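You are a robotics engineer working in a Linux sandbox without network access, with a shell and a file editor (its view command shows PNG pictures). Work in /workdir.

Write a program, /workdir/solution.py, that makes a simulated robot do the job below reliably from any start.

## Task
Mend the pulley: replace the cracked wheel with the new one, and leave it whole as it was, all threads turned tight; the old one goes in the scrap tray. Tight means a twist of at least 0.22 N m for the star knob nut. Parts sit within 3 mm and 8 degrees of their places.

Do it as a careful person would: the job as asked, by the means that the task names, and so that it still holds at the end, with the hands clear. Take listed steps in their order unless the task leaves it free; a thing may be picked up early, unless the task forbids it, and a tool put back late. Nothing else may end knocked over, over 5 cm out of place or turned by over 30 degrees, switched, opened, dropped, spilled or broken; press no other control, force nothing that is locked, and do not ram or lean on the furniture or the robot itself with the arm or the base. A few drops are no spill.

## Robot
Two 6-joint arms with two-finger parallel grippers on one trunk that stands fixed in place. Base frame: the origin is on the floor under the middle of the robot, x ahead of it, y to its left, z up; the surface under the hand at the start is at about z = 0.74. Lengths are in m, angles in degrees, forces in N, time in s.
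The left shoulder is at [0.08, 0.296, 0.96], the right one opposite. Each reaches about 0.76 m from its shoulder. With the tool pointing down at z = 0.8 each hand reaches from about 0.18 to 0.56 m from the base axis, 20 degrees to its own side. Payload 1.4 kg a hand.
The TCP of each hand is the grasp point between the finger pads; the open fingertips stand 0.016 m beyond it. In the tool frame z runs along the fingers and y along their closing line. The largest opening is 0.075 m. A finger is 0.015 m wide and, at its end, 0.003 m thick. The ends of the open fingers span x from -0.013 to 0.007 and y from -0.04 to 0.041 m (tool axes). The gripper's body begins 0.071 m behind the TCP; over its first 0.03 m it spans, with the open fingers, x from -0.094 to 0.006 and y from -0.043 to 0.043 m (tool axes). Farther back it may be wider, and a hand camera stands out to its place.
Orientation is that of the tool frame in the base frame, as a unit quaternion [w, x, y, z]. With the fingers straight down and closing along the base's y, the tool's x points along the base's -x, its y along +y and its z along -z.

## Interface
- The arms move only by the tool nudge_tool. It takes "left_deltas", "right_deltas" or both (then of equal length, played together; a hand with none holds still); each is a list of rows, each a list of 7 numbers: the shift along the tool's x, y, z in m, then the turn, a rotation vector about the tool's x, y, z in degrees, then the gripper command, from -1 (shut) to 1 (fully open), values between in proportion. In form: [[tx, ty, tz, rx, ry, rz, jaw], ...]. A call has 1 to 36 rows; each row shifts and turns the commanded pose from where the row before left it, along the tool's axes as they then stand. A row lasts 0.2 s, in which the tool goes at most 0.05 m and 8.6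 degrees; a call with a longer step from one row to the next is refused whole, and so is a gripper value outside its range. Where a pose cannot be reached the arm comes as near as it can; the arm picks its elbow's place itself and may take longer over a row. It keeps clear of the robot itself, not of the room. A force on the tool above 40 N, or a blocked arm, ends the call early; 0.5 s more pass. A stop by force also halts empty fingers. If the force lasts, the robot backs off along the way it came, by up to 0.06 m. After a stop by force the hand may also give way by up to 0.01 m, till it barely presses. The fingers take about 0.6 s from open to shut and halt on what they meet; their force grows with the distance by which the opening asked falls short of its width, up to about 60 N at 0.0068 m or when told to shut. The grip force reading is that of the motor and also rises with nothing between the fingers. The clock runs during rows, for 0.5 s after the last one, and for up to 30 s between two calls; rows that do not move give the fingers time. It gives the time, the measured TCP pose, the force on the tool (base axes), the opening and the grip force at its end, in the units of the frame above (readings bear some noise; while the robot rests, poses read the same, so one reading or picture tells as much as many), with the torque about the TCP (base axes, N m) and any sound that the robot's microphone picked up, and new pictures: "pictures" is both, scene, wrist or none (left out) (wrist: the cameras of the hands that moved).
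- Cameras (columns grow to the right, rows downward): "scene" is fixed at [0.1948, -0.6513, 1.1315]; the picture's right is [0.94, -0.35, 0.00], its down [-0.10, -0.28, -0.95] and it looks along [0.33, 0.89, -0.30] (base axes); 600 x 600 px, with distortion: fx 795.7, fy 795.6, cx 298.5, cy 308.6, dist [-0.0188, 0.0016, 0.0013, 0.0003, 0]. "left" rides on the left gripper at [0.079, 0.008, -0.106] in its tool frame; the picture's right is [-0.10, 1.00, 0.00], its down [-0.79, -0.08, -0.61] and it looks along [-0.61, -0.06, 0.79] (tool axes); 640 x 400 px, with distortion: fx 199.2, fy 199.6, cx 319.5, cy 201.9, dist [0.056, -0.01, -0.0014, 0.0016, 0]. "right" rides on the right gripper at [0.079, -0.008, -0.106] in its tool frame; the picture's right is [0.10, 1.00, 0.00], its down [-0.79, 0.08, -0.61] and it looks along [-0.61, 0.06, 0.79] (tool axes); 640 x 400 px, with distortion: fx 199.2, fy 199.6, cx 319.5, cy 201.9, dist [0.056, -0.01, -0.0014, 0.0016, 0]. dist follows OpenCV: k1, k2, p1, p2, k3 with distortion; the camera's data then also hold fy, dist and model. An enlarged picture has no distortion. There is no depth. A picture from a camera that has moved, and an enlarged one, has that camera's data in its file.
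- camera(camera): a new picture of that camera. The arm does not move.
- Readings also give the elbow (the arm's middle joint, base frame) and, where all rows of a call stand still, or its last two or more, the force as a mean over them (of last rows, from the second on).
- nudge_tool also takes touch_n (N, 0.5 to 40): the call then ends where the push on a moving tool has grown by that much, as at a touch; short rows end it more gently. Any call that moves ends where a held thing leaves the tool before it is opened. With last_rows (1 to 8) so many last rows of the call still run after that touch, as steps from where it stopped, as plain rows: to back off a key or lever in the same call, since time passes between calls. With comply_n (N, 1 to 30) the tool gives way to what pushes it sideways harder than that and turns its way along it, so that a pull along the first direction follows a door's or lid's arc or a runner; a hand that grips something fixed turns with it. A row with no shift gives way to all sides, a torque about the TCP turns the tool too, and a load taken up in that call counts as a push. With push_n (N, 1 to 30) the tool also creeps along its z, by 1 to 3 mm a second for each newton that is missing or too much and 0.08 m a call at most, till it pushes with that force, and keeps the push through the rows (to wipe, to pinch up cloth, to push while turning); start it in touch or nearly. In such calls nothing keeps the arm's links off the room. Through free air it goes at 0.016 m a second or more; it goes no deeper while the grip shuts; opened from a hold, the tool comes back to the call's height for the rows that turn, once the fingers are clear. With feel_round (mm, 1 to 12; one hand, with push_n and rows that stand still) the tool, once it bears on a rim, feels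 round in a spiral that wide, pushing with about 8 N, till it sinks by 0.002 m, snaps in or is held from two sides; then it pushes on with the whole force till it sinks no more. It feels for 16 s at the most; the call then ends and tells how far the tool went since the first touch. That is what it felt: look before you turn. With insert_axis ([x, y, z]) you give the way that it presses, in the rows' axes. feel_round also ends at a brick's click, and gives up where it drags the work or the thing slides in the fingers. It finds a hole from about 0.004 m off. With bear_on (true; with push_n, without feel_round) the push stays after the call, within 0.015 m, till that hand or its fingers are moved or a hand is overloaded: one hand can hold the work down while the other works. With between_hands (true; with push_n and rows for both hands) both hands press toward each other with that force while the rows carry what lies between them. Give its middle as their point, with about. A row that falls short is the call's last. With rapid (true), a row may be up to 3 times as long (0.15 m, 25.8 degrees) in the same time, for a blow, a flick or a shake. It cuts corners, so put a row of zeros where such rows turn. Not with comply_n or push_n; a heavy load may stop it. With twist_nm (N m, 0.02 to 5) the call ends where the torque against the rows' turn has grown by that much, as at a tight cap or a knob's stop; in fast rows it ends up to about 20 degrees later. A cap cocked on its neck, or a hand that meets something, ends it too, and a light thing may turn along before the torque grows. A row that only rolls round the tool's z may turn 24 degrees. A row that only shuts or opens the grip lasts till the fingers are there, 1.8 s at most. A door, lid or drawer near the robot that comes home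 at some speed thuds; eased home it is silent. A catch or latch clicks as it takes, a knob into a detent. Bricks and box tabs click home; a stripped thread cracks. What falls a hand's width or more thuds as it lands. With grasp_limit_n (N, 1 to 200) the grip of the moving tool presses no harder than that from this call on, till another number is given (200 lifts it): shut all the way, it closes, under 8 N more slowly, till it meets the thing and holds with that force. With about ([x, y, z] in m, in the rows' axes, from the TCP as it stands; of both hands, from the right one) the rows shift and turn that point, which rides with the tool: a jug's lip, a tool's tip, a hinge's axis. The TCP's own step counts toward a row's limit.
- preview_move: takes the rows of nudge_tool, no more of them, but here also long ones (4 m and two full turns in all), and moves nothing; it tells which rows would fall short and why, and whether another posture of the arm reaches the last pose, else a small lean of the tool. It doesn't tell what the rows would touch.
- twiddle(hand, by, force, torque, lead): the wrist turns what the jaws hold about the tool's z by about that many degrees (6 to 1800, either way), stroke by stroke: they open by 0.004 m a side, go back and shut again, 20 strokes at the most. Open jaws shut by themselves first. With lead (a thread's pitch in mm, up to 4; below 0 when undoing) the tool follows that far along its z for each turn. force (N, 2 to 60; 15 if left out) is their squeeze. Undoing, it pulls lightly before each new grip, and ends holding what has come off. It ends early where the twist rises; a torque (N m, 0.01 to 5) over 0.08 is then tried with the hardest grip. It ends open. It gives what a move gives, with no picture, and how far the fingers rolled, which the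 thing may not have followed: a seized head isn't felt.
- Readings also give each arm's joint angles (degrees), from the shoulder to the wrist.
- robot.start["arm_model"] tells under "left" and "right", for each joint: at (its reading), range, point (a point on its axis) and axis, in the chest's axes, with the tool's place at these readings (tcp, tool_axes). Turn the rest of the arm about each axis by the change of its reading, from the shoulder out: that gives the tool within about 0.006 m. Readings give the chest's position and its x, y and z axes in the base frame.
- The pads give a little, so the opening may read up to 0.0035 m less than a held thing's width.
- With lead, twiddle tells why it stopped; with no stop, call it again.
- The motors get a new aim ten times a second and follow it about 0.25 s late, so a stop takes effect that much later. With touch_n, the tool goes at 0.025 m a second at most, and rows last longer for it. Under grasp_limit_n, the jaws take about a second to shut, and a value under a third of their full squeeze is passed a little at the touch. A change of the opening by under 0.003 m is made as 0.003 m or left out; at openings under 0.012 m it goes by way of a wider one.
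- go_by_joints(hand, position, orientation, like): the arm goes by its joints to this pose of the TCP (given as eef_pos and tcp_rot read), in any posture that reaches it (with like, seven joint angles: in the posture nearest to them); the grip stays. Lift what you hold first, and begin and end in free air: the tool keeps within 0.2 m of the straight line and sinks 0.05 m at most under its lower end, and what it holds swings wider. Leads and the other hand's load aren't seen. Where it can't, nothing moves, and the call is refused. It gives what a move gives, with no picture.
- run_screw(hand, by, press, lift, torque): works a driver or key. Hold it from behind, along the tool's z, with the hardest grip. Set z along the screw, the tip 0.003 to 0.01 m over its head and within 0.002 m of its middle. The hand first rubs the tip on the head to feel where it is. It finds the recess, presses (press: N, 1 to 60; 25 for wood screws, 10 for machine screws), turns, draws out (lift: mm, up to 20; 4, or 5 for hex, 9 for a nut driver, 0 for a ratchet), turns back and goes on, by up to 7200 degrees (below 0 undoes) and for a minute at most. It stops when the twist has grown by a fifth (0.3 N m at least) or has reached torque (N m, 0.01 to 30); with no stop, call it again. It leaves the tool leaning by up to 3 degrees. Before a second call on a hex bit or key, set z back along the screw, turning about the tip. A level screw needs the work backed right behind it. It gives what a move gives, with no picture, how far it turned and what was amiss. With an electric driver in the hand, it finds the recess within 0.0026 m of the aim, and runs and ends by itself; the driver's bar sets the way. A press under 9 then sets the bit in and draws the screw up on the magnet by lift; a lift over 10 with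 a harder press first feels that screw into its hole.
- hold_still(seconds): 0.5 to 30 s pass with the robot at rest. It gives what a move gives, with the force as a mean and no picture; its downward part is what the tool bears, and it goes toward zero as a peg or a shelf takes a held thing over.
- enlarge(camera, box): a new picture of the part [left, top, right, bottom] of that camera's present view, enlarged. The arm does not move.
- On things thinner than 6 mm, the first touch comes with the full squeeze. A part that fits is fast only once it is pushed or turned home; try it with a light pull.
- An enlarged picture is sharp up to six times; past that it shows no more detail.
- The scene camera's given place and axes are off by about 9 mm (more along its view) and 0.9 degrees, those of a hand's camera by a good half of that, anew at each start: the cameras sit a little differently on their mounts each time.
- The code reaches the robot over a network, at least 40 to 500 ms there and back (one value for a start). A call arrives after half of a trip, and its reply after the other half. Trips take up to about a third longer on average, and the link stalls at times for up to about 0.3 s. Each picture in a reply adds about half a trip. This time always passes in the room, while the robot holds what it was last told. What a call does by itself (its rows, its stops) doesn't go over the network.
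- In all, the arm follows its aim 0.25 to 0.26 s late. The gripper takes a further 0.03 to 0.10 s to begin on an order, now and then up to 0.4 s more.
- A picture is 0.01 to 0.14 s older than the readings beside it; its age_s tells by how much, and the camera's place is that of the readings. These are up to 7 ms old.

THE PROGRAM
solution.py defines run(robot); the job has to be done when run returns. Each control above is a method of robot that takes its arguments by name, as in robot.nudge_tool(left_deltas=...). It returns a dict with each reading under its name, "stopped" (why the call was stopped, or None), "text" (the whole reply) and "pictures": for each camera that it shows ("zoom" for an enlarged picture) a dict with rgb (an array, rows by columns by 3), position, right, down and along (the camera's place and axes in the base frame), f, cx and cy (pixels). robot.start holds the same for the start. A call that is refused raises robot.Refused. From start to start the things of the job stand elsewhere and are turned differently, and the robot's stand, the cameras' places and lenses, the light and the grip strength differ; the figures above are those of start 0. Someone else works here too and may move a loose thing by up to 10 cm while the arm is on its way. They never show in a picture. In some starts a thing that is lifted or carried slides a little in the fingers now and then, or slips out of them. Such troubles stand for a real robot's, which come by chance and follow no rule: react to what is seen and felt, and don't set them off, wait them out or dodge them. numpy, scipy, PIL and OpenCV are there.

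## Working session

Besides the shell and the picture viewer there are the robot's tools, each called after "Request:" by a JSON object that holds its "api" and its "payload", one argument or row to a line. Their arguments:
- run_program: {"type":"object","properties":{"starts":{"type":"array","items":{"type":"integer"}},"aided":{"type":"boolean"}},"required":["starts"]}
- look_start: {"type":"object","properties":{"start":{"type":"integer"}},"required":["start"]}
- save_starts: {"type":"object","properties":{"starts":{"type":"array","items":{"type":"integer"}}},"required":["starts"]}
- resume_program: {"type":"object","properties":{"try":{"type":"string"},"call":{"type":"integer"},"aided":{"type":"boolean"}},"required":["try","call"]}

Start 0 reads:
time: 0.0
left_eef_pos: [0.3173, 0.2362, 0.9681]
left_tcp_rot: [0.004, 0.002, 1.0, 0.004]
left_ft_force: [-0.4, 0.5, 0.6]
left_ft_torque: [-0.02, 0.03, 0.0]
left_finger_gap: 0.0751
left_grip_force: 0.2
left_joint angles: [12.3, 7.6, 0.0, 99.1, 73.0, 90.5, 12.1]
left_elbow: [0.114, 0.288, 1.222]
right_eef_pos: [0.2666, -0.0625, 0.9936]
right_tcp_rot: [0.004, -0.001, 1.0, 0.0]
right_ft_force: [0.6, -0.1, 0.4]
right_ft_torque: [0.01, -0.01, 0.03]
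right_finger_gap: 0.0751
right_grip_force: 0.1
right_joint angles: [43.6, 15.9, 0.0, 83.3, 80.5, 90.3, 43.4]
right_elbow: [0.1272, -0.236, 1.2139]
chest position: [0.0002, -0.0, 0.96]
chest axes: [[1.0, -0.0002, 0.0], [0.0002, 1.0, 0.0], [0.0, 0.0, 1.0]]
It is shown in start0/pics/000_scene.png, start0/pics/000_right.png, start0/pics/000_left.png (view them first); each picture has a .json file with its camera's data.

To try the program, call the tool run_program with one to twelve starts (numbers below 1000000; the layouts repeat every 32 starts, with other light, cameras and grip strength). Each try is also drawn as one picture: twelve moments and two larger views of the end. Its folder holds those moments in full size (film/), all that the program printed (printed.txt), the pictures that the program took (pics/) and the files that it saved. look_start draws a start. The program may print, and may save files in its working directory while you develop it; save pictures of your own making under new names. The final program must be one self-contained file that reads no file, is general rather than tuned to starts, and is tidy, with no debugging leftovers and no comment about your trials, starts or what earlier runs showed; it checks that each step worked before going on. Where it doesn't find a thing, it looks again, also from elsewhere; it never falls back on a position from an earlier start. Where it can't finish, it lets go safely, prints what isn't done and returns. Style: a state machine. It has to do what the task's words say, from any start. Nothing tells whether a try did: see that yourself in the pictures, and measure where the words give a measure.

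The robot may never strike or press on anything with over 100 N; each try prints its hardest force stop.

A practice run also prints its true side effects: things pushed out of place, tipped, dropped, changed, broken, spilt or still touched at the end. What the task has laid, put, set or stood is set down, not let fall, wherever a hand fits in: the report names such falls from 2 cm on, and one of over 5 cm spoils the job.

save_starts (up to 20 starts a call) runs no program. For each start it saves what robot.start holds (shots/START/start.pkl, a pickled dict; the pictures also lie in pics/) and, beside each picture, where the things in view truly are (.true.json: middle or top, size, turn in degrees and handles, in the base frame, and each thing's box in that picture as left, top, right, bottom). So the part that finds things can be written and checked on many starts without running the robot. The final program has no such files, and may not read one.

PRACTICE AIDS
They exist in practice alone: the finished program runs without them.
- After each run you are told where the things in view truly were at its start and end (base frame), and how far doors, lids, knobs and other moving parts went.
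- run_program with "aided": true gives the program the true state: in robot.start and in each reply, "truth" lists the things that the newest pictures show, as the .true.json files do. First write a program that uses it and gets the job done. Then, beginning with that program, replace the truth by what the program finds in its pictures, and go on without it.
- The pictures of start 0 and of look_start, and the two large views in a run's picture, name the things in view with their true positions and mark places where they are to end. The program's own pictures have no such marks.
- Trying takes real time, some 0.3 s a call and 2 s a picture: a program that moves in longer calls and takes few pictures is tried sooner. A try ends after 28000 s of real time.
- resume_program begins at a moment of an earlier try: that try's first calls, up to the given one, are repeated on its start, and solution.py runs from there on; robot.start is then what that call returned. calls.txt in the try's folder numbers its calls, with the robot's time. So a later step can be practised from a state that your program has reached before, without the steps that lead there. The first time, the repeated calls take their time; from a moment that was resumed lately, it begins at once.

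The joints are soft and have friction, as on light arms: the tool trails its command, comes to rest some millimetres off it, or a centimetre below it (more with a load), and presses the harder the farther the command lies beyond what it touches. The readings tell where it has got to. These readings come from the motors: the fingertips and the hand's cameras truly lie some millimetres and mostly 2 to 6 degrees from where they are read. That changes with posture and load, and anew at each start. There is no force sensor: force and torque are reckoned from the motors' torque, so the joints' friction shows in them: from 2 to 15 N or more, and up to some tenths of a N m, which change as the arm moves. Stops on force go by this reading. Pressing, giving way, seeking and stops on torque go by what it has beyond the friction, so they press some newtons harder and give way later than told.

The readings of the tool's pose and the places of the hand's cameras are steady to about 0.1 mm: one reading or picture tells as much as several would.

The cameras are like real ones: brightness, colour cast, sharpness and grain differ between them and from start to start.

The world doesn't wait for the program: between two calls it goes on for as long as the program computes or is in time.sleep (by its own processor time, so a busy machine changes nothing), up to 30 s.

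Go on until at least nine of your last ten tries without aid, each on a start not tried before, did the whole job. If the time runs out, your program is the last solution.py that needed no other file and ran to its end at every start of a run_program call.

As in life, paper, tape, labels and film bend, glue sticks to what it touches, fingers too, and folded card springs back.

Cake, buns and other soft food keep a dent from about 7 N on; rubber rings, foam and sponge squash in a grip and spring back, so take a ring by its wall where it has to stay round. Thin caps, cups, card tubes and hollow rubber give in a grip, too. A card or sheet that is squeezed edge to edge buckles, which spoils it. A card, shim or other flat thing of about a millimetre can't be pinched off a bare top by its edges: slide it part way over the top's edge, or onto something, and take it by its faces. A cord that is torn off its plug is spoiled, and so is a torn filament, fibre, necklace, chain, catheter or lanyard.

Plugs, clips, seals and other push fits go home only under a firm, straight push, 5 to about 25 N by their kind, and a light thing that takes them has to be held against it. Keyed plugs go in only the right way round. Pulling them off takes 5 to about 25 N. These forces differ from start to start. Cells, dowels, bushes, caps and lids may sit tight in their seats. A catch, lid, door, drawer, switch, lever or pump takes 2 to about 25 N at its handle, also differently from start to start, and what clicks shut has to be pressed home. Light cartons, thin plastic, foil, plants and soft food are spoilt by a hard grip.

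```bash
cd /workdir; ls -laR . | head -50; for f in start0/pics/*.json; do echo $f; cat $f; echo; done; nproc; free -g; python3 -V
```

```text
.:
total 16
drwxr-xr-x  4 agent agent 4096 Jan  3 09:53 .
drwxr-xr-x 22 root  root  4096 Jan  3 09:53 ..
drwxr-xr-x  2 agent agent 4096 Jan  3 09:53 pics
drwxr-xr-x  3 agent agent 4096 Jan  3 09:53 start0

./pics:
total 8
drwxr-xr-x 2 agent agent 4096 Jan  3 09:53 .
drwxr-xr-x 4 agent agent 4096 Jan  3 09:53 ..

./start0:
total 12
drwxr-xr-x 3 agent agent 4096 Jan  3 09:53 .
drwxr-xr-x 4 agent agent 4096 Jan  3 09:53 ..
drwxr-xr-x 2 agent agent 4096 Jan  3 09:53 pics

./start0/pics:
total 1236
drwxr-xr-x 2 agent agent   4096 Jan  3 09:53 .
drwxr-xr-x 3 agent agent   4096 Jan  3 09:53 ..
-rw-r--r-- 1 agent agent    273 Jan  1  1970 000_left.json
-rw-r--r-- 1 agent agent 325716 Jan  1  1970 000_left.png
-rw-r--r-- 1 agent agent    271 Jan  1  1970 000_right.json
-rw-r--r-- 1 agent agent 341582 Jan  1  1970 000_right.png
-rw-r--r-- 1 agent agent    277 Jan  1  1970 000_scene.json
-rw-r--r-- 1 agent agent 571121 Jan  1  1970 000_scene.png
start0/pics/000_left.json
{"position": [0.2375, 0.2433, 1.0746], "right": [0.1028, 0.9947, 0.0082], "down": [0.7828, -0.086, 0.6164], "along": [0.6138, -0.057, -0.7874], "f": 199.2, "cx": 319.5, "cy": 201.9, "fy": 199.6, "dist": [0.056, -0.01, -0.0014, 0.0016, 0], "model": "radial", "age_s": 0.039}
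start0/pics/000_right.json
{"position": [0.1859, -0.0708, 1.0985], "right": [-0.0988, 0.9951, 0.0], "down": [0.7825, 0.0777, 0.6178], "along": [0.6148, 0.061, -0.7863], "f": 199.2, "cx": 319.5, "cy": 201.9, "fy": 199.6, "dist": [0.056, -0.01, -0.0014, 0.0016, 0], "model": "radial", "age_s": 0.038}
start0/pics/000_scene.json
{"position": [0.1948, -0.6513, 1.1315], "right": [0.9367, -0.3501, 0.0], "down": [-0.1042, -0.2788, -0.9547], "along": [0.3342, 0.8943, -0.2976], "f": 795.7, "cx": 298.5, "cy": 308.6, "fy": 795.6, "dist": [-0.0188, 0.0016, 0.0013, 0.0003, 0], "model": "radial", "age_s": 0.053}
2
               total        used        free      shared  buff/cache   available
Mem:               3           0           3           0           0           3
Swap:              0           0           0
Python 3.13.15
```

View /workdir/start0/pics/000_scene.png

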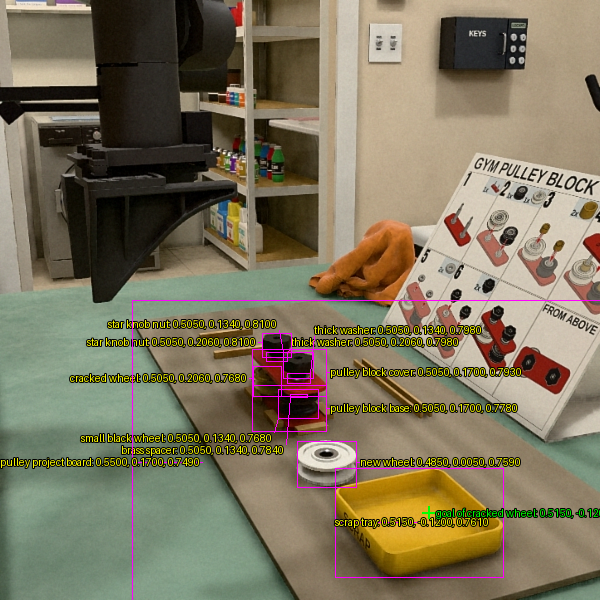

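View /workdir/start0/pics/000_right.png

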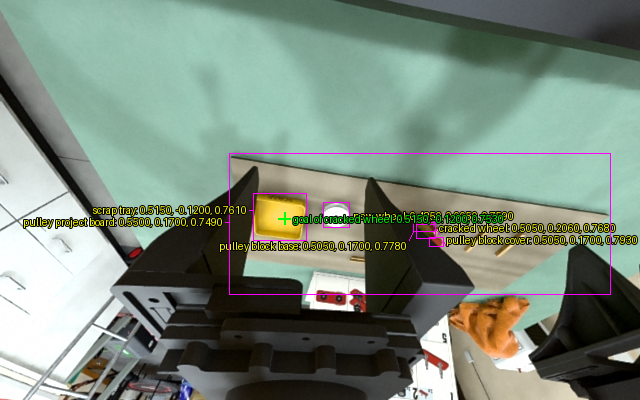

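View /workdir/start0/pics/000_left.png

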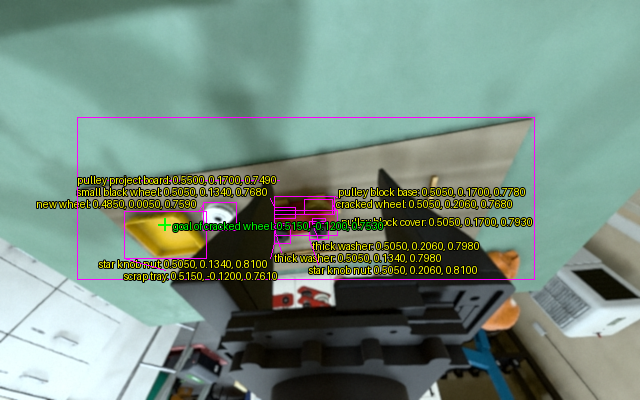

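Request:
{"api": "save_starts", "payload": {
  "starts": [0,1,2,3,4,5,6,7,8,9,10,11,12,13,14,15]
}}

```text
shots/0: start.pkl, pics/000_scene.true.json, pics/000_right.true.json, pics/000_left.true.json
shots/1: start.pkl, pics/000_scene.true.json, pics/000_right.true.json, pics/000_left.true.json
shots/2: start.pkl, pics/000_scene.true.json, pics/000_right.true.json, pics/000_left.true.json
shots/3: start.pkl, pics/000_scene.true.json, pics/000_right.true.json, pics/000_left.true.json
shots/4: start.pkl, pics/000_scene.true.json, pics/000_right.true.json, pics/000_left.true.json
shots/5: start.pkl, pics/000_scene.true.json, pics/000_right.true.json, pics/000_left.true.json
shots/6: start.pkl, pics/000_scene.true.json, pics/000_right.true.json, pics/000_left.true.json
shots/7: start.pkl, pics/000_scene.true.json, pics/000_right.true.json, pics/000_left.true.json
shots/8: start.pkl, pics/000_scene.true.json, pics/000_right.true.json, pics/000_left.true.json
shots/9: start.pkl, pics/000_scene.true.json, pics/000_right.true.json, pics/000_left.true.json
shots/10: start.pkl, pics/000_scene.true.json, pics/000_right.true.json, pics/000_left.true.json
shots/11: start.pkl, pics/000_scene.true.json, pics/000_right.true.json, pics/000_left.true.json
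shots/12: start.pkl, pics/000_scene.true.json, pics/000_right.true.json, pics/000_left.true.json
shots/13: start.pkl, pics/000_scene.true.json, pics/000_right.true.json, pics/000_left.true.json
shots/14: start.pkl, pics/000_scene.true.json, pics/000_right.true.json, pics/000_left.true.json
shots/15: start.pkl, pics/000_scene.true.json, pics/000_right.true.json, pics/000_left.true.json
```

Request:
{"api": "look_start", "payload": {
  "start": 1
}}

```text
time: 0.0
left_eef_pos: [0.3112, 0.243, 1.0259]
left_tcp_rot: [0.002, -0.001, 1.0, -0.004]
left_ft_force: [0.0, -0.2, 0.0]
left_ft_torque: [0.0, 0.0, 0.02]
left_finger_gap: 0.075
left_grip_force: 0.0
left_joint angles: [10.6, 6.8, 0.0, 86.7, 86.2, 89.5, 10.8]
left_elbow: [0.1111, 0.29, 1.222]
right_eef_pos: [0.2668, -0.0623, 0.9679]
right_tcp_rot: [0.002, 0.0, 1.0, 0.0]
right_ft_force: [0.6, -0.3, 0.9]
right_ft_torque: [0.01, 0.02, -0.01]
right_finger_gap: 0.075
right_grip_force: 0.0
right_joint angles: [43.5, 16.0, 0.0, 89.0, 74.8, 90.2, 43.5]
right_elbow: [0.1271, -0.2359, 1.2141]
chest position: [0.0001, 0.0001, 0.96]
chest axes: [[1.0, 0.0, 0.0], [0.0, 1.0, 0.0], [0.0, 0.0, 1.0]]
pictures: runs/002_start1/pics/000_scene.png, runs/002_start1/pics/000_right.png, runs/002_start1/pics/000_left.png
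```

```bash
cd /workdir; ls -R shots/0; for f in shots/0/pics/*.true.json; do echo $f; cat $f; echo; done; python3 -c "
import pickle
d=pickle.load(open('shots/0/start.pkl','rb'))
for k,v in d.items():
    if k=='pictures':
        for c,p in v.items(): print(c,{a:(b if a!='rgb' else b.shape) for a,b in p.items()})
    else: print(k,repr(v))
"
```

```text
shots/0:
pics
start.pkl

shots/0/pics:
000_left.json
000_left.png
000_left.true.json
000_right.json
000_right.png
000_right.true.json
000_scene.json
000_scene.png
000_scene.true.json
shots/0/pics/000_left.true.json
{"time_s": 0.0, "things": [{"name": "small black wheel", "centre": [0.505, 0.134, 0.768], "size": [0.046, 0.045, 0.02], "yaw": -90.0, "tilt": 0, "foot_top_z": [0.758, 0.778], "box": [274, 207, 295, 218]}, {"name": "new wheel", "centre": [0.485, 0.005, 0.759], "size": [0.058, 0.057, 0.02], "yaw": -90.0, "tilt": 0, "foot_top_z": [0.749, 0.769], "box": [203, 202, 236, 230]}, {"name": "pulley block cover", "centre": [0.505, 0.17, 0.793], "size": [0.14, 0.048, 0.005], "yaw": -90.0, "tilt": 0, "foot_top_z": [0.791, 0.796], "box": [274, 210, 337, 235]}, {"name": "thick washer", "centre": [0.505, 0.206, 0.798], "size": [0.026, 0.025, 0.004], "yaw": -90.0, "tilt": 0, "foot_top_z": [0.796, 0.8], "box": [312, 218, 325, 223]}, {"name": "brass spacer", "centre": [0.505, 0.134, 0.784], "size": [0.022, 0.021, 0.012], "yaw": -90.0, "tilt": 0, "foot_top_z": [0.778, 0.79]}, {"name": "thick washer", "centre": [0.505, 0.134, 0.798], "size": [0.026, 0.025, 0.004], "yaw": -90.0, "tilt": 0, "foot_top_z": [0.796, 0.8], "box": [274, 223, 288, 228]}, {"name": "star knob nut", "centre": [0.505, 0.206, 0.81], "size": [0.036, 0.036, 0.021], "yaw": -90.0, "tilt": 0, "foot_top_z": [0.8, 0.821], "box": [309, 221, 328, 239]}, {"name": "star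 knob nut", "centre": [0.505, 0.134, 0.81], "size": [0.036, 0.036, 0.021], "yaw": -90.0, "tilt": 0, "foot_top_z": [0.8, 0.821], "box": [274, 225, 290, 243]}, {"name": "cracked wheel", "centre": [0.505, 0.206, 0.768], "size": [0.058, 0.057, 0.02], "yaw": -90.0, "tilt": 0, "foot_top_z": [0.758, 0.778], "box": [304, 199, 332, 214]}, {"name": "scrap", "top": [0.515, -0.12, 0.753], "size": [0.104, 0.104], "yaw": -90.0}, {"name": "pulley block base", "centre": [0.505, 0.17, 0.778], "size": [0.14, 0.048, 0.057], "yaw": -90.0, "tilt": 0, "foot_top_z": [0.749, 0.806], "box": [274, 196, 334, 214]}, {"name": "pulley project board", "centre": [0.55, 0.17, 0.749], "size": [0.78, 0.32, 0.019], "yaw": -90.0, "tilt": 0, "foot_top_z": [0.74, 0.759], "box": [77, 117, 534, 279]}, {"name": "scrap tray", "centre": [0.515, -0.12, 0.761], "size": [0.11, 0.11, 0.025], "yaw": -90.0, "tilt": 0, "foot_top_z": [0.749, 0.774], "box": [124, 211, 206, 258]}]}
shots/0/pics/000_right.true.json
{"time_s": 0.0, "things": [{"name": "small black wheel", "centre": [0.505, 0.134, 0.768], "size": [0.046, 0.045, 0.02], "yaw": -90.0, "tilt": 0, "foot_top_z": [0.758, 0.778]}, {"name": "new wheel", "centre": [0.485, 0.005, 0.759], "size": [0.058, 0.057, 0.02], "yaw": -90.0, "tilt": 0, "foot_top_z": [0.749, 0.769], "box": [323, 202, 349, 227]}, {"name": "pulley block cover", "centre": [0.505, 0.17, 0.793], "size": [0.14, 0.048, 0.005], "yaw": -90.0, "tilt": 0, "foot_top_z": [0.791, 0.796], "box": [429, 237, 443, 246]}, {"name": "thick washer", "centre": [0.505, 0.206, 0.798], "size": [0.026, 0.025, 0.004], "yaw": -90.0, "tilt": 0, "foot_top_z": [0.796, 0.8]}, {"name": "brass spacer", "centre": [0.505, 0.134, 0.784], "size": [0.022, 0.021, 0.012], "yaw": -90.0, "tilt": 0, "foot_top_z": [0.778, 0.79]}, {"name": "thick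 washer", "centre": [0.505, 0.134, 0.798], "size": [0.026, 0.025, 0.004], "yaw": -90.0, "tilt": 0, "foot_top_z": [0.796, 0.8]}, {"name": "star knob nut", "centre": [0.505, 0.206, 0.81], "size": [0.036, 0.036, 0.021], "yaw": -90.0, "tilt": 0, "foot_top_z": [0.8, 0.821]}, {"name": "star knob nut", "centre": [0.505, 0.134, 0.81], "size": [0.036, 0.036, 0.021], "yaw": -90.0, "tilt": 0, "foot_top_z": [0.8, 0.821]}, {"name": "cracked wheel", "centre": [0.505, 0.206, 0.768], "size": [0.058, 0.057, 0.02], "yaw": -90.0, "tilt": 0, "foot_top_z": [0.758, 0.778], "box": [416, 224, 435, 238]}, {"name": "scrap", "top": [0.515, -0.12, 0.753], "size": [0.104, 0.104], "yaw": -90.0}, {"name": "pulley block base", "centre": [0.505, 0.17, 0.778], "size": [0.14, 0.048, 0.057], "yaw": -90.0, "tilt": 0, "foot_top_z": [0.749, 0.806], "box": [413, 222, 435, 231]}, {"name": "pulley project board", "centre": [0.55, 0.17, 0.749], "size": [0.78, 0.32, 0.019], "yaw": -90.0, "tilt": 0, "foot_top_z": [0.74, 0.759], "box": [229, 153, 610, 294]}, {"name": "scrap tray", "centre": [0.515, -0.12, 0.761], "size": [0.11, 0.11, 0.025], "yaw": -90.0, "tilt": 0, "foot_top_z": [0.749, 0.774], "box": [253, 193, 306, 240]}]}
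shots/0/pics/000_scene.true.json
{"time_s": 0.0, "things": [{"name": "small black wheel", "centre": [0.505, 0.134, 0.768], "size": [0.046, 0.045, 0.02], "yaw": -90.0, "tilt": 0, "foot_top_z": [0.758, 0.778], "box": [278, 389, 318, 418]}, {"name": "new wheel", "centre": [0.485, 0.005, 0.759], "size": [0.058, 0.057, 0.02], "yaw": -90.0, "tilt": 0, "foot_top_z": [0.749, 0.769], "box": [297, 441, 356, 487]}, {"name": "pulley block cover", "centre": [0.505, 0.17, 0.793], "size": [0.14, 0.048, 0.005], "yaw": -90.0, "tilt": 0, "foot_top_z": [0.791, 0.796], "box": [252, 349, 326, 396]}, {"name": "thick washer", "centre": [0.505, 0.206, 0.798], "size": [0.026, 0.025, 0.004], "yaw": -90.0, "tilt": 0, "foot_top_z": [0.796, 0.8], "box": [266, 352, 287, 361]}, {"name": "brass spacer", "centre": [0.505, 0.134, 0.784], "size": [0.022, 0.021, 0.012], "yaw": -90.0, "tilt": 0, "foot_top_z": [0.778, 0.79], "box": [290, 394, 307, 397]}, {"name": "thick washer", "centre": [0.505, 0.134, 0.798], "size": [0.026, 0.025, 0.004], "yaw": -90.0, "tilt": 0, "foot_top_z": [0.796, 0.8], "box": [287, 373, 310, 383]}, {"name": "star knob nut", "centre": [0.505, 0.206, 0.81], "size": [0.036, 0.036, 0.021], "yaw": -90.0, "tilt": 0, "foot_top_z": [0.8, 0.821], "box": [262, 333, 291, 357]}, {"name": "star knob nut", "centre": [0.505, 0.134, 0.81], "size": [0.036, 0.036, 0.021], "yaw": -90.0, "tilt": 0, "foot_top_z": [0.8, 0.821], "box": [283, 352, 313, 378]}, {"name": "cracked wheel", "centre": [0.505, 0.206, 0.768], "size": [0.058, 0.057, 0.02], "yaw": -90.0, "tilt": 0, "foot_top_z": [0.758, 0.778], "box": [253, 366, 281, 396]}, {"name": "scrap", "top": [0.515, -0.12, 0.753], "size": [0.104, 0.104], "yaw": -90.0}, {"name": "pulley block base", "centre": [0.505, 0.17, 0.778], "size": [0.14, 0.048, 0.057], "yaw":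 -90.0, "tilt": 0, "foot_top_z": [0.749, 0.806], "box": [252, 385, 326, 431]}, {"name": "pulley project board", "centre": [0.55, 0.17, 0.749], "size": [0.78, 0.32, 0.019], "yaw": -90.0, "tilt": 0, "foot_top_z": [0.74, 0.759], "box": [132, 300, 610, 621]}, {"name": "scrap tray", "centre": [0.515, -0.12, 0.761], "size": [0.11, 0.11, 0.025], "yaw": -90.0, "tilt": 0, "foot_top_z": [0.749, 0.774], "box": [335, 468, 503, 577]}]}
stopped None
text 'time: 0.0\nleft_eef_pos: [0.3173, 0.2362, 0.9681]\nleft_tcp_rot: [0.004, 0.002, 1.0, 0.004]\nleft_ft_force: [-0.4, 0.5, 0.6]\nleft_ft_torque: [-0.02, 0.03, 0.0]\nleft_finger_gap: 0.0751\nleft_grip_force: 0.2\nleft_joint angles: [12.3, 7.6, 0.0, 99.1, 73.0, 90.5, 12.1]\nleft_elbow: [0.114, 0.288, 1.222]\nright_eef_pos: [0.2666, -0.0625, 0.9936]\nright_tcp_rot: [0.004, -0.001, 1.0, 0.0]\nright_ft_force: [0.6, -0.1, 0.4]\nright_ft_torque: [0.01, -0.01, 0.03]\nright_finger_gap: 0.0751\nright_grip_force: 0.1\nright_joint angles: [43.6, 15.9, 0.0, 83.3, 80.5, 90.3, 43.4]\nright_elbow: [0.1272, -0.236, 1.2139]\nchest position: [0.0002, -0.0, 0.96]\nchest axes: [[1.0, -0.0002, 0.0], [0.0002, 1.0, 0.0], [0.0, 0.0, 1.0]]'
time 0.0
left_eef_pos [0.3173, 0.2362, 0.9681]
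left_tcp_rot [0.004, 0.002, 1.0, 0.004]
left_ft_force [-0.4, 0.5, 0.6]
left_ft_torque [-0.02, 0.03, 0.0]
left_finger_gap 0.0751
left_grip_force 0.2
left_joint angles [12.3, 7.6, 0.0, 99.1, 73.0, 90.5, 12.1]
left_elbow [0.114, 0.288, 1.222]
right_eef_pos [0.2666, -0.0625, 0.9936]
right_tcp_rot [0.004, -0.001, 1.0, 0.0]
right_ft_force [0.6, -0.1, 0.4]
right_ft_torque [0.01, -0.01, 0.03]
right_finger_gap 0.0751
right_grip_force 0.1
right_joint angles [43.6, 15.9, 0.0, 83.3, 80.5, 90.3, 43.4]
right_elbow [0.1272, -0.236, 1.2139]
chest position [0.0002, -0.0, 0.96]
chest axes [[1.0, -0.0002, 0.0], [0.0002, 1.0, 0.0], [0.0, 0.0, 1.0]]
scene {'position': array([ 0.1948, -0.6513,  1.1315]), 'right': array([ 0.9367, -0.3501,  0.    ]), 'down': array([-0.1042, -0.2788, -0.9547]), 'along': array([ 0.3342,  0.8943, -0.2976]), 'f': 795.7, 'cx': 298.5, 'cy': 308.6, 'fy': 795.6, 'dist': array([-0.0188,  0.0016,  0.0013,  0.0003,  0.    ]), 'model': 'radial', 'age_s': 0.053, 'rgb': (600, 600, 3)}
right {'position': array([ 0.1859, -0.0708,  1.0985]), 'right': array([-0.0988,  0.9951,  0.    ]), 'down': array([0.7825, 0.0777, 0.6178]), 'along': array([ 0.6148,  0.061 , -0.7863]), 'f': 199.2, 'cx': 319.5, 'cy': 201.9, 'fy': 199.6, 'dist': array([ 0.056 , -0.01  , -0.0014,  0.0016,  0.    ]), 'model': 'radial', 'age_s': 0.038, 'rgb': (400, 640, 3)}
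left {'position': array([0.2375, 0.2433, 1.0746]), 'right': array([0.1028, 0.9947, 0.0082]), 'down': array([ 0.7828, -0.086 ,  0.6164]), 'along': array([ 0.6138, -0.057 , -0.7874]), 'f': 199.2, 'cx': 319.5, 'cy': 201.9, 'fy': 199.6, 'dist': array([ 0.056 , -0.01  , -0.0014,  0.0016,  0.    ]), 'model': 'radial', 'age_s': 0.039, 'rgb': (400, 640, 3)}
arm_model {'left': {'at': [12.28, 7.59, 0.01, 99.12, 72.97, 90.51, 12.05], 'range': [[-148.0, 173.0], [-88.0, 118.0], [0.0, 0.0], [2.0, 175.0], [-88.0, 88.0], [2.0, 178.0], [-118.0, 118.0]], 'point': [[0.06, 0.3, -0.0409], [0.0795, 0.2957, 0.0], [0.0795, 0.2957, 0.0], [0.1136, 0.2883, 0.2617], [0.3598, 0.2347, 0.2487], [0.3988, 0.2262, 0.1749], [0.3604, 0.2349, 0.1394]], 'axis': [[0.0, 0.0, -1.0], [0.2127, 0.9771, 0.0], [0.0, 0.0, 0.0], [0.2127, 0.9771, 0.0], [0.2127, 0.9771, 0.0], [0.9771, -0.2127, 0.0055], [-0.0073, -0.0076, 0.9999]], 'slides': [False, False, False, False, False, False, False], 'tcp': [0.3174, 0.2361, 0.0081], 'tool_axes': [[-1.0, 0.004, -0.0073], [0.004, 1.0, 0.0076], [0.0073, 0.0076, -0.9999]]}, 'right': {'at': [43.58, 15.88, 0.0, 83.27, 80.47, 90.3, 43.43], 'range': [[-148.0, 173.0], [-88.0, 118.0], [0.0, 0.0], [2.0, 175.0], [-88.0, 88.0], [2.0, 178.0], [-118.0, 118.0]], 'point': [[0.06, -0.3, -0.0409], [0.0745, -0.2862, 0.0], [0.0745, -0.2862, 0.0], [0.1268, -0.2364, 0.2539], [0.3089, -0.063, 0.2742], [0.3379, -0.0355, 0.2004], [0.3096, -0.0627, 0.1649]], 'axis': [[0.0, 0.0, 1.0], [-0.6894, 0.7244, 0.0], [0.0, 0.0, 0.0], [-0.6894, 0.7244, 0.0], [-0.6894, 0.7244, 0.0], [-0.7243, -0.6894, -0.0066], [0.0084, 0.0007, -1.0]], 'slides': [False, False, False, False, False, False, False], 'tcp': [0.2667, -0.0627, 0.0335], 'tool_axes': [[-1.0, -0.0026, -0.0084], [-0.0026, 1.0, 0.0007], [0.0084, 0.0007, -1.0]]}}
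```

View /workdir/shots/0/pics/000_scene.png

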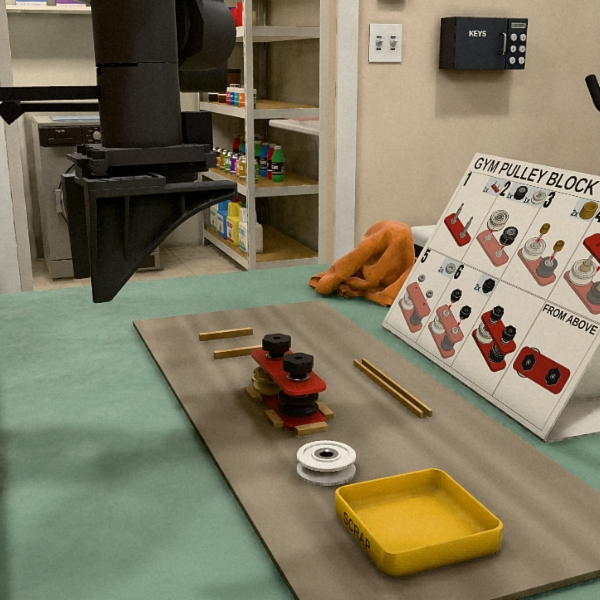

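Request:
{"api": "save_starts", "payload": {
  "starts": [16,17,18,19,20,21,22,23,24,25,26,27,28,29,30,31]
}}

```text
shots/16: start.pkl, pics/000_scene.true.json, pics/000_right.true.json, pics/000_left.true.json
shots/17: start.pkl, pics/000_scene.true.json, pics/000_right.true.json, pics/000_left.true.json
shots/18: start.pkl, pics/000_scene.true.json, pics/000_right.true.json, pics/000_left.true.json
shots/19: start.pkl, pics/000_scene.true.json, pics/000_right.true.json, pics/000_left.true.json
shots/20: start.pkl, pics/000_scene.true.json, pics/000_right.true.json, pics/000_left.true.json
shots/21: start.pkl, pics/000_scene.true.json, pics/000_right.true.json, pics/000_left.true.json
shots/22: start.pkl, pics/000_scene.true.json, pics/000_right.true.json, pics/000_left.true.json
shots/23: start.pkl, pics/000_scene.true.json, pics/000_right.true.json, pics/000_left.true.json
shots/24: start.pkl, pics/000_scene.true.json, pics/000_right.true.json, pics/000_left.true.json
shots/25: start.pkl, pics/000_scene.true.json, pics/000_right.true.json, pics/000_left.true.json
shots/26: start.pkl, pics/000_scene.true.json, pics/000_right.true.json, pics/000_left.true.json
shots/27: start.pkl, pics/000_scene.true.json, pics/000_right.true.json, pics/000_left.true.json
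shots/28: start.pkl, pics/000_scene.true.json, pics/000_right.true.json, pics/000_left.true.json
shots/29: start.pkl, pics/000_scene.true.json, pics/000_right.true.json, pics/000_left.true.json
shots/30: start.pkl, pics/000_scene.true.json, pics/000_right.true.json, pics/000_left.true.json
shots/31: start.pkl, pics/000_scene.true.json, pics/000_right.true.json, pics/000_left.true.json
```

```bash
cd /workdir; cat > summ.py <<'E'
import json,pickle,numpy as np
for s in range(32):
    th={}
    for c in ['scene','left','right']:
        for t in json.load(open(f'shots/{s}/pics/000_{c}.true.json'))['things']:
            th[(t['name'],tuple(t.get('centre',t.get('top'))))]=t
    d=pickle.load(open(f'shots/{s}/start.pkl','rb'))
    print('==',s,'L',d['left_eef_pos'],'R',d['right_eef_pos'],'cam',d['pictures']['scene']['position'],d['pictures']['scene']['f'], 'chest',d['chest position'])
    if s<32:
      print('   ',' | '.join(f"{k[0]} {list(k[1])} {t['yaw']}"+(f" {t['size']}" if s<2 else '') for k,t in sorted(th.items()) if s<4 or k[0] in ('cracked wheel','new wheel','pulley block base','scrap tray','pulley project board')))
E
python3 summ.py
python3 -c "
from PIL import Image
for k in range(2):
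  W=Image.new('RGB',(1600,1600))
  for i in range(16):
    W.paste(Image.open(f'shots/{i+16*k}/pics/000_scene.png').resize((400,400)),(i%4*400,i//4*400))
  W.save(f'pics/scenes{k}.png')
"
```

```text
== 0 L [0.3173, 0.2362, 0.9681] R [0.2666, -0.0625, 0.9936] cam [ 0.1948 -0.6513  1.1315] 795.7 chest [0.0002, -0.0, 0.96]
    brass spacer [0.505, 0.134, 0.784] -90.0 [0.022, 0.021, 0.012] | cracked wheel [0.505, 0.206, 0.768] -90.0 [0.058, 0.057, 0.02] | new wheel [0.485, 0.005, 0.759] -90.0 [0.058, 0.057, 0.02] | pulley block base [0.505, 0.17, 0.778] -90.0 [0.14, 0.048, 0.057] | pulley block cover [0.505, 0.17, 0.793] -90.0 [0.14, 0.048, 0.005] | pulley project board [0.55, 0.17, 0.749] -90.0 [0.78, 0.32, 0.019] | scrap [0.515, -0.12, 0.753] -90.0 [0.104, 0.104] | scrap tray [0.515, -0.12, 0.761] -90.0 [0.11, 0.11, 0.025] | small black wheel [0.505, 0.134, 0.768] -90.0 [0.046, 0.045, 0.02] | star knob nut [0.505, 0.134, 0.81] -90.0 [0.036, 0.036, 0.021] | star knob nut [0.505, 0.206, 0.81] -90.0 [0.036, 0.036, 0.021] | thick washer [0.505, 0.134, 0.798] -90.0 [0.026, 0.025, 0.004] | thick washer [0.505, 0.206, 0.798] -90.0 [0.026, 0.025, 0.004]
== 1 L [0.3112, 0.243, 1.0259] R [0.2668, -0.0623, 0.9679] cam [ 0.0044 -0.7693  1.5596] 802.9 chest [0.0001, 0.0001, 0.96]
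    cracked wheel [0.555, 0.206, 0.768] -90.0 [0.058, 0.057, 0.02] | new wheel [0.535, 0.005, 0.759] -90.0 [0.058, 0.057, 0.02] | pulley block base [0.555, 0.17, 0.778] -90.0 [0.14, 0.048, 0.057] | pulley block cover [0.555, 0.17, 0.793] -90.0 [0.14, 0.048, 0.005] | pulley project board [0.6, 0.17, 0.749] -90.0 [0.78, 0.32, 0.019] | scrap [0.565, -0.12, 0.753] -90.0 [0.104, 0.104] | scrap tray [0.565, -0.12, 0.761] -90.0 [0.11, 0.11, 0.025] | small black wheel [0.555, 0.134, 0.768] -90.0 [0.046, 0.045, 0.02] | star knob nut [0.555, 0.134, 0.81] -90.0 [0.036, 0.036, 0.021] | star knob nut [0.555, 0.206, 0.81] -90.0 [0.036, 0.036, 0.021] | thick washer [0.555, 0.134, 0.798] -90.0 [0.026, 0.025, 0.004] | thick washer [0.555, 0.206, 0.798] -90.0 [0.026, 0.025, 0.004]
== 2 L [0.3292, 0.2184, 0.9683] R [0.3225, -0.0903, 0.968] cam [ 0.2551 -0.6902  1.2371] 716.8 chest [0.0, -0.0001, 0.9601]
    cracked wheel [0.505, 0.156, 0.768] -90.0 | new wheel [0.48, -0.062, 0.759] 132.0 | pulley block base [0.505, 0.12, 0.778] -90.0 | pulley block cover [0.505, 0.12, 0.793] -90.0 | pulley project board [0.55, 0.12, 0.749] -90.0 | scrap [0.515, -0.17, 0.753] -90.0 | scrap tray [0.515, -0.17, 0.761] -90.0 | small black wheel [0.505, 0.084, 0.768] -90.0 | star knob nut [0.505, 0.084, 0.81] -90.0 | star knob nut [0.505, 0.156, 0.81] -90.0 | thick washer [0.505, 0.084, 0.798] -90.0 | thick washer [0.505, 0.156, 0.798] -90.0
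== 3 L [0.2501, 0.4754, 0.9667] R [0.2637, -0.0721, 1.002] cam [ 0.0987 -0.5658  1.3562] 744.8 chest [0.0001, -0.0001, 0.9598]
    cracked wheel [0.505, 0.106, 0.768] -90.0 | new wheel [0.485, -0.095, 0.759] -90.0 | pulley block base [0.505, 0.07, 0.778] -90.0 | pulley block cover [0.505, 0.07, 0.793] -90.0 | pulley project board [0.55, 0.07, 0.749] -90.0 | scrap [0.515, -0.22, 0.753] -90.0 | scrap tray [0.515, -0.22, 0.761] -90.0 | small black wheel [0.505, 0.034, 0.768] -90.0 | star knob nut [0.505, 0.034, 0.81] -90.0 | star knob nut [0.505, 0.106, 0.81] -90.0 | thick washer [0.505, 0.034, 0.798] -90.0 | thick washer [0.505, 0.106, 0.798] -90.0
== 4 L [0.3375, 0.2052, 0.9684] R [0.2675, -0.0632, 0.9681] cam [ 0.179  -0.5948  1.3464] 776.2 chest [-0.0, -0.0001, 0.9602]
    cracked wheel [0.505, 0.156, 0.768] -90.0 | new wheel [0.485, -0.045, 0.759] -90.0 | pulley block base [0.505, 0.12, 0.778] -90.0 | pulley project board [0.55, 0.12, 0.749] -90.0 | scrap tray [0.515, -0.17, 0.761] -90.0
== 5 L [0.3466, 0.1939, 0.9681] R [0.267, -0.0668, 0.9679] cam [ 0.0165 -0.8262  1.5598] 802.9 chest [-0.0001, -0.0001, 0.9602]
    cracked wheel [0.505, 0.156, 0.768] -90.0 | new wheel [0.475, -0.032, 0.759] 178.0 | pulley block base [0.505, 0.12, 0.778] -90.0 | pulley project board [0.55, 0.12, 0.749] -90.0 | scrap tray [0.515, -0.17, 0.761] -90.0
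== 6 L [0.3315, 0.2147, 0.9683] R [0.2709, -0.0418, 1.0035] cam [ 0.2194 -0.5492  1.4204] 684.9 chest [-0.0001, -0.0, 0.96]
    cracked wheel [0.505, 0.156, 0.768] -90.0 | new wheel [0.491, -0.016, 0.759] 55.0 | pulley block base [0.505, 0.12, 0.778] -90.0 | pulley project board [0.55, 0.12, 0.749] -90.0 | scrap tray [0.515, -0.17, 0.761] -90.0
== 7 L [0.3141, 0.2393, 0.968] R [0.2672, -0.0661, 0.9678] cam [ 0.1584 -0.5548  1.3826] 763.5 chest [0.0001, 0.0, 0.96]
    cracked wheel [0.505, 0.156, 0.768] -90.0 | new wheel [0.485, -0.045, 0.759] -90.0 | pulley block base [0.505, 0.12, 0.778] -90.0 | pulley project board [0.55, 0.12, 0.749] -90.0 | scrap tray [0.515, -0.17, 0.761] -90.0
== 8 L [0.3314, 0.215, 0.9684] R [0.3176, -0.1002, 0.968] cam [0.3125 0.7128 1.351 ] 591.3 chest [-0.0001, 0.0, 0.9601]
    cracked wheel [0.505, 0.156, 0.768] -90.0 | new wheel [0.476, -0.06, 0.759] 143.0 | pulley block base [0.505, 0.12, 0.778] -90.0 | pulley project board [0.55, 0.12, 0.749] -90.0 | scrap tray [0.515, -0.17, 0.761] -90.0
== 9 L [0.2984, 0.1521, 0.969] R [0.3041, -0.1405, 0.9679] cam [ 0.3174 -0.636   1.4327] 746.4 chest [-0.0, 0.0, 0.96]
    cracked wheel [0.505, 0.106, 0.768] -90.0 | new wheel [0.485, -0.095, 0.759] -90.0 | pulley block base [0.505, 0.07, 0.778] -90.0 | pulley project board [0.55, 0.07, 0.749] -90.0 | scrap tray [0.515, -0.22, 0.761] -90.0
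== 10 L [0.251, 0.4746, 0.9671] R [0.3072, -0.1229, 0.9908] cam [ 0.2544 -0.6057  1.4063] 740.5 chest [0.0001, 0.0001, 0.9601]
    cracked wheel [0.505, 0.106, 0.768] -90.0 | new wheel [0.48, -0.053, 0.759] 177.0 | pulley block base [0.505, 0.07, 0.778] -90.0 | pulley project board [0.55, 0.07, 0.749] -90.0 | scrap tray [0.515, -0.22, 0.761] -90.0
== 11 L [0.2908, 0.2672, 0.9679] R [0.2714, -0.0386, 0.9677] cam [ 0.107  -0.7708  1.5543] 802.9 chest [0.0003, 0.0001, 0.9601]
    cracked wheel [0.555, 0.256, 0.768] -90.0 | new wheel [0.535, 0.055, 0.759] -90.0 | pulley block base [0.555, 0.22, 0.778] -90.0 | pulley project board [0.6, 0.22, 0.749] -90.0 | scrap tray [0.565, -0.07, 0.761] -90.0
== 12 L [0.3105, 0.2453, 0.9682] R [0.2739, -0.0176, 0.9679] cam [ 0.0222 -0.5612  1.1134] 802.9 chest [0.0004, 0.0, 0.9601]
    cracked wheel [0.505, 0.206, 0.768] -90.0 | new wheel [0.485, 0.005, 0.759] -90.0 | pulley block base [0.505, 0.17, 0.778] -90.0 | pulley project board [0.55, 0.17, 0.749] -90.0 | scrap tray [0.515, -0.12, 0.761] -90.0
== 13 L [0.3201, 0.2312, 0.968] R [0.3214, -0.0874, 0.9674] cam [ 0.1182 -0.6738  1.0972] 770.5 chest [0.0001, -0.0002, 0.9599]
    cracked wheel [0.505, 0.156, 0.768] -90.0 | new wheel [0.494, -0.061, 0.759] 61.0 | pulley block base [0.505, 0.12, 0.778] -90.0 | pulley project board [0.55, 0.12, 0.749] -90.0 | scrap tray [0.515, -0.17, 0.761] -90.0
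== 14 L [0.2338, 0.4927, 0.9672] R [0.2659, -0.0652, 0.9675] cam [ 0.2116 -0.5278  1.432 ] 689.4 chest [0.0001, -0.0002, 0.9599]
    cracked wheel [0.505, 0.156, 0.768] -90.0 | new wheel [0.471, -0.006, 0.759] -57.0 | pulley block base [0.505, 0.12, 0.778] -90.0 | pulley project board [0.55, 0.12, 0.749] -90.0 | scrap tray [0.515, -0.17, 0.761] -90.0
== 15 L [0.3484, 0.1836, 0.9682] R [0.2707, -0.0466, 0.9683] cam [ 0.0307 -0.5886  1.1697] 782.1 chest [0.0001, 0.0, 0.96]
    cracked wheel [0.505, 0.156, 0.768] -90.0 | new wheel [0.485, -0.045, 0.759] -90.0 | pulley block base [0.505, 0.12, 0.778] -90.0 | pulley project board [0.55, 0.12, 0.749] -90.0 | scrap tray [0.515, -0.17, 0.761] -90.0
== 16 L [0.2926, 0.267, 0.968] R [0.272, -0.0123, 0.9677] cam [ 0.2456 -0.8135  1.5725] 802.9 chest [-0.0, 0.0001, 0.9598]
    cracked wheel [0.555, 0.256, 0.768] -90.0 | new wheel [0.535, 0.055, 0.759] -90.0 | pulley block base [0.555, 0.22, 0.778] -90.0 | pulley project board [0.6, 0.22, 0.749] -90.0 | scrap tray [0.565, -0.07, 0.761] -90.0
== 17 L [0.2893, 0.1669, 1.0074] R [0.2583, -0.0807, 1.003] cam [ 0.1717 -0.9226  1.5959] 802.9 chest [-0.0001, -0.0, 0.96]
    cracked wheel [0.505, 0.106, 0.768] -90.0 | new wheel [0.485, -0.095, 0.759] -90.0 | pulley block base [0.505, 0.07, 0.778] -90.0 | pulley project board [0.55, 0.07, 0.749] -90.0 | scrap tray [0.515, -0.22, 0.761] -90.0
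== 18 L [0.3486, 0.186, 0.9683] R [0.2591, -0.0833, 0.9931] cam [-0.0194 -0.823   1.5411] 802.9 chest [0.0002, -0.0001, 0.9601]
    cracked wheel [0.505, 0.156, 0.768] -90.0 | new wheel [0.485, -0.045, 0.759] -90.0 | pulley block base [0.505, 0.12, 0.778] -90.0 | pulley project board [0.55, 0.12, 0.749] -90.0 | scrap tray [0.515, -0.17, 0.761] -90.0
== 19 L [0.2927, 0.1637, 1.0] R [0.269, -0.0532, 0.9683] cam [ 0.077  -0.7861  1.6069] 802.9 chest [-0.0002, 0.0001, 0.96]
    cracked wheel [0.505, 0.156, 0.768] -90.0 | new wheel [0.49, 0.0, 0.759] 105.0 | pulley block base [0.505, 0.12, 0.778] -90.0 | pulley project board [0.55, 0.12, 0.749] -90.0 | scrap tray [0.526, -0.123, 0.761] -107.0
== 20 L [0.3155, 0.3213, 0.9676] R [0.2723, -0.0095, 0.9929] cam [0.3765 0.8244 1.3532] 602.8 chest [-0.0001, -0.0, 0.96]
    cracked wheel [0.555, 0.256, 0.768] -90.0 | new wheel [0.535, 0.055, 0.759] -90.0 | pulley block base [0.555, 0.22, 0.778] -90.0 | pulley project board [0.6, 0.22, 0.749] -90.0 | scrap tray [0.565, -0.07, 0.761] -90.0
== 21 L [0.3164, 0.239, 1.0123] R [0.2674, -0.0584, 1.0079] cam [ 0.1857 -0.8369  1.5877] 802.9 chest [-0.0, 0.0001, 0.96]
    cracked wheel [0.555, 0.206, 0.768] -90.0 | new wheel [0.537, 0.041, 0.759] -26.0 | pulley block base [0.555, 0.17, 0.778] -90.0 | pulley project board [0.6, 0.17, 0.749] -90.0 | scrap tray [0.565, -0.12, 0.761] -90.0
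== 22 L [0.3308, 0.2181, 1.0018] R [0.2685, -0.0563, 0.9905] cam [-0.0623 -0.926   1.1138] 802.9 chest [-0.0001, 0.0002, 0.9599]
    cracked wheel [0.505, 0.206, 0.768] -90.0 | new wheel [0.48, 0.035, 0.759] -8.0 | pulley block base [0.505, 0.17, 0.778] -90.0 | pulley project board [0.55, 0.17, 0.749] -90.0 | scrap tray [0.515, -0.12, 0.761] -90.0
== 23 L [0.2157, 0.5059, 1.0114] R [0.2729, -0.0228, 0.9882] cam [0.3081 0.8412 1.4673] 802.9 chest [-0.0, 0.0001, 0.9599]
    cracked wheel [0.505, 0.206, 0.768] -90.0 | new wheel [0.483, 0.025, 0.759] 136.0 | pulley block base [0.505, 0.17, 0.778] -90.0 | pulley project board [0.55, 0.17, 0.749] -90.0 | scrap tray [0.515, -0.12, 0.761] -90.0
== 24 L [0.2976, 0.1513, 0.9979] R [0.3226, -0.0895, 0.9687] cam [0.2146 0.8788 1.5933] 802.9 chest [-0.0001, -0.0, 0.96]
    cracked wheel [0.505, 0.106, 0.768] -90.0 | new wheel [0.485, -0.095, 0.759] -90.0 | pulley block base [0.505, 0.07, 0.778] -90.0 | pulley project board [0.55, 0.07, 0.749] -90.0 | scrap tray [0.515, -0.22, 0.761] -90.0
== 25 L [0.3426, 0.3153, 0.9675] R [0.2722, 0.0002, 0.9685] cam [-0.1059 -0.8564  1.1232] 802.9 chest [0.0, 0.0001, 0.96]
    cracked wheel [0.505, 0.256, 0.768] -90.0 | new wheel [0.493, 0.084, 0.759] 85.0 | pulley block base [0.505, 0.22, 0.778] -90.0 | pulley project board [0.55, 0.22, 0.749] -90.0 | scrap tray [0.515, -0.07, 0.761] -90.0
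== 26 L [0.2988, 0.1478, 0.9986] R [0.3203, -0.0921, 0.9681] cam [ 0.144  -0.6973  1.2238] 773.5 chest [0.0001, -0.0001, 0.96]
    cracked wheel [0.505, 0.106, 0.768] -90.0 | new wheel [0.494, -0.081, 0.759] -32.0 | pulley block base [0.505, 0.07, 0.778] -90.0 | pulley project board [0.55, 0.07, 0.749] -90.0 | scrap tray [0.515, -0.22, 0.761] -90.0
== 27 L [0.3412, 0.198, 0.968] R [0.2742, -0.0399, 0.9941] cam [ 0.0872 -0.6027  1.2305] 775.0 chest [0.0, 0.0, 0.96]
    cracked wheel [0.505, 0.156, 0.768] -90.0 | new wheel [0.485, -0.045, 0.759] -90.0 | pulley block base [0.505, 0.12, 0.778] -90.0 | pulley project board [0.55, 0.12, 0.749] -90.0 | scrap tray [0.515, -0.17, 0.761] -90.0
== 28 L [0.3042, 0.246, 0.9679] R [0.2709, -0.0446, 0.9686] cam [ 0.1846 -0.6518  1.1296] 764.0 chest [-0.0, 0.0001, 0.96]
    cracked wheel [0.505, 0.206, 0.768] -90.0 | new wheel [0.478, 0.049, 0.759] -173.0 | pulley block base [0.505, 0.17, 0.778] -90.0 | pulley project board [0.55, 0.17, 0.749] -90.0 | scrap tray [0.515, -0.12, 0.761] -90.0
== 29 L [0.2913, 0.2661, 1.011] R [0.2738, -0.018, 0.9685] cam [0.3293 0.7773 1.3631] 592.1 chest [0.0, -0.0001, 0.96]
    cracked wheel [0.505, 0.206, 0.768] -90.0 | new wheel [0.485, 0.051, 0.759] 111.0 | pulley block base [0.505, 0.17, 0.778] -90.0 | pulley project board [0.55, 0.17, 0.749] -90.0 | scrap tray [0.515, -0.12, 0.761] -90.0
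== 30 L [0.3415, 0.1991, 0.9684] R [0.3215, -0.0872, 0.9679] cam [0.3744 0.7188 1.3798] 598.4 chest [0.0002, 0.0001, 0.9599]
    cracked wheel [0.505, 0.156, 0.768] -90.0 | new wheel [0.479, -0.02, 0.759] 69.0 | pulley block base [0.505, 0.12, 0.778] -90.0 | pulley project board [0.55, 0.12, 0.749] -90.0 | scrap tray [0.515, -0.17, 0.761] -90.0
== 31 L [0.2901, 0.1651, 1.013] R [0.2709, -0.0415, 0.9679] cam [ 0.2156 -0.6887  1.2162] 732.8 chest [0.0, 0.0001, 0.9601]
    cracked wheel [0.505, 0.156, 0.768] -90.0 | new wheel [0.485, -0.045, 0.759] -90.0 | pulley block base [0.505, 0.12, 0.778] -90.0 | pulley project board [0.55, 0.12, 0.749] -90.0 | scrap tray [0.515, -0.17, 0.761] -90.0
```

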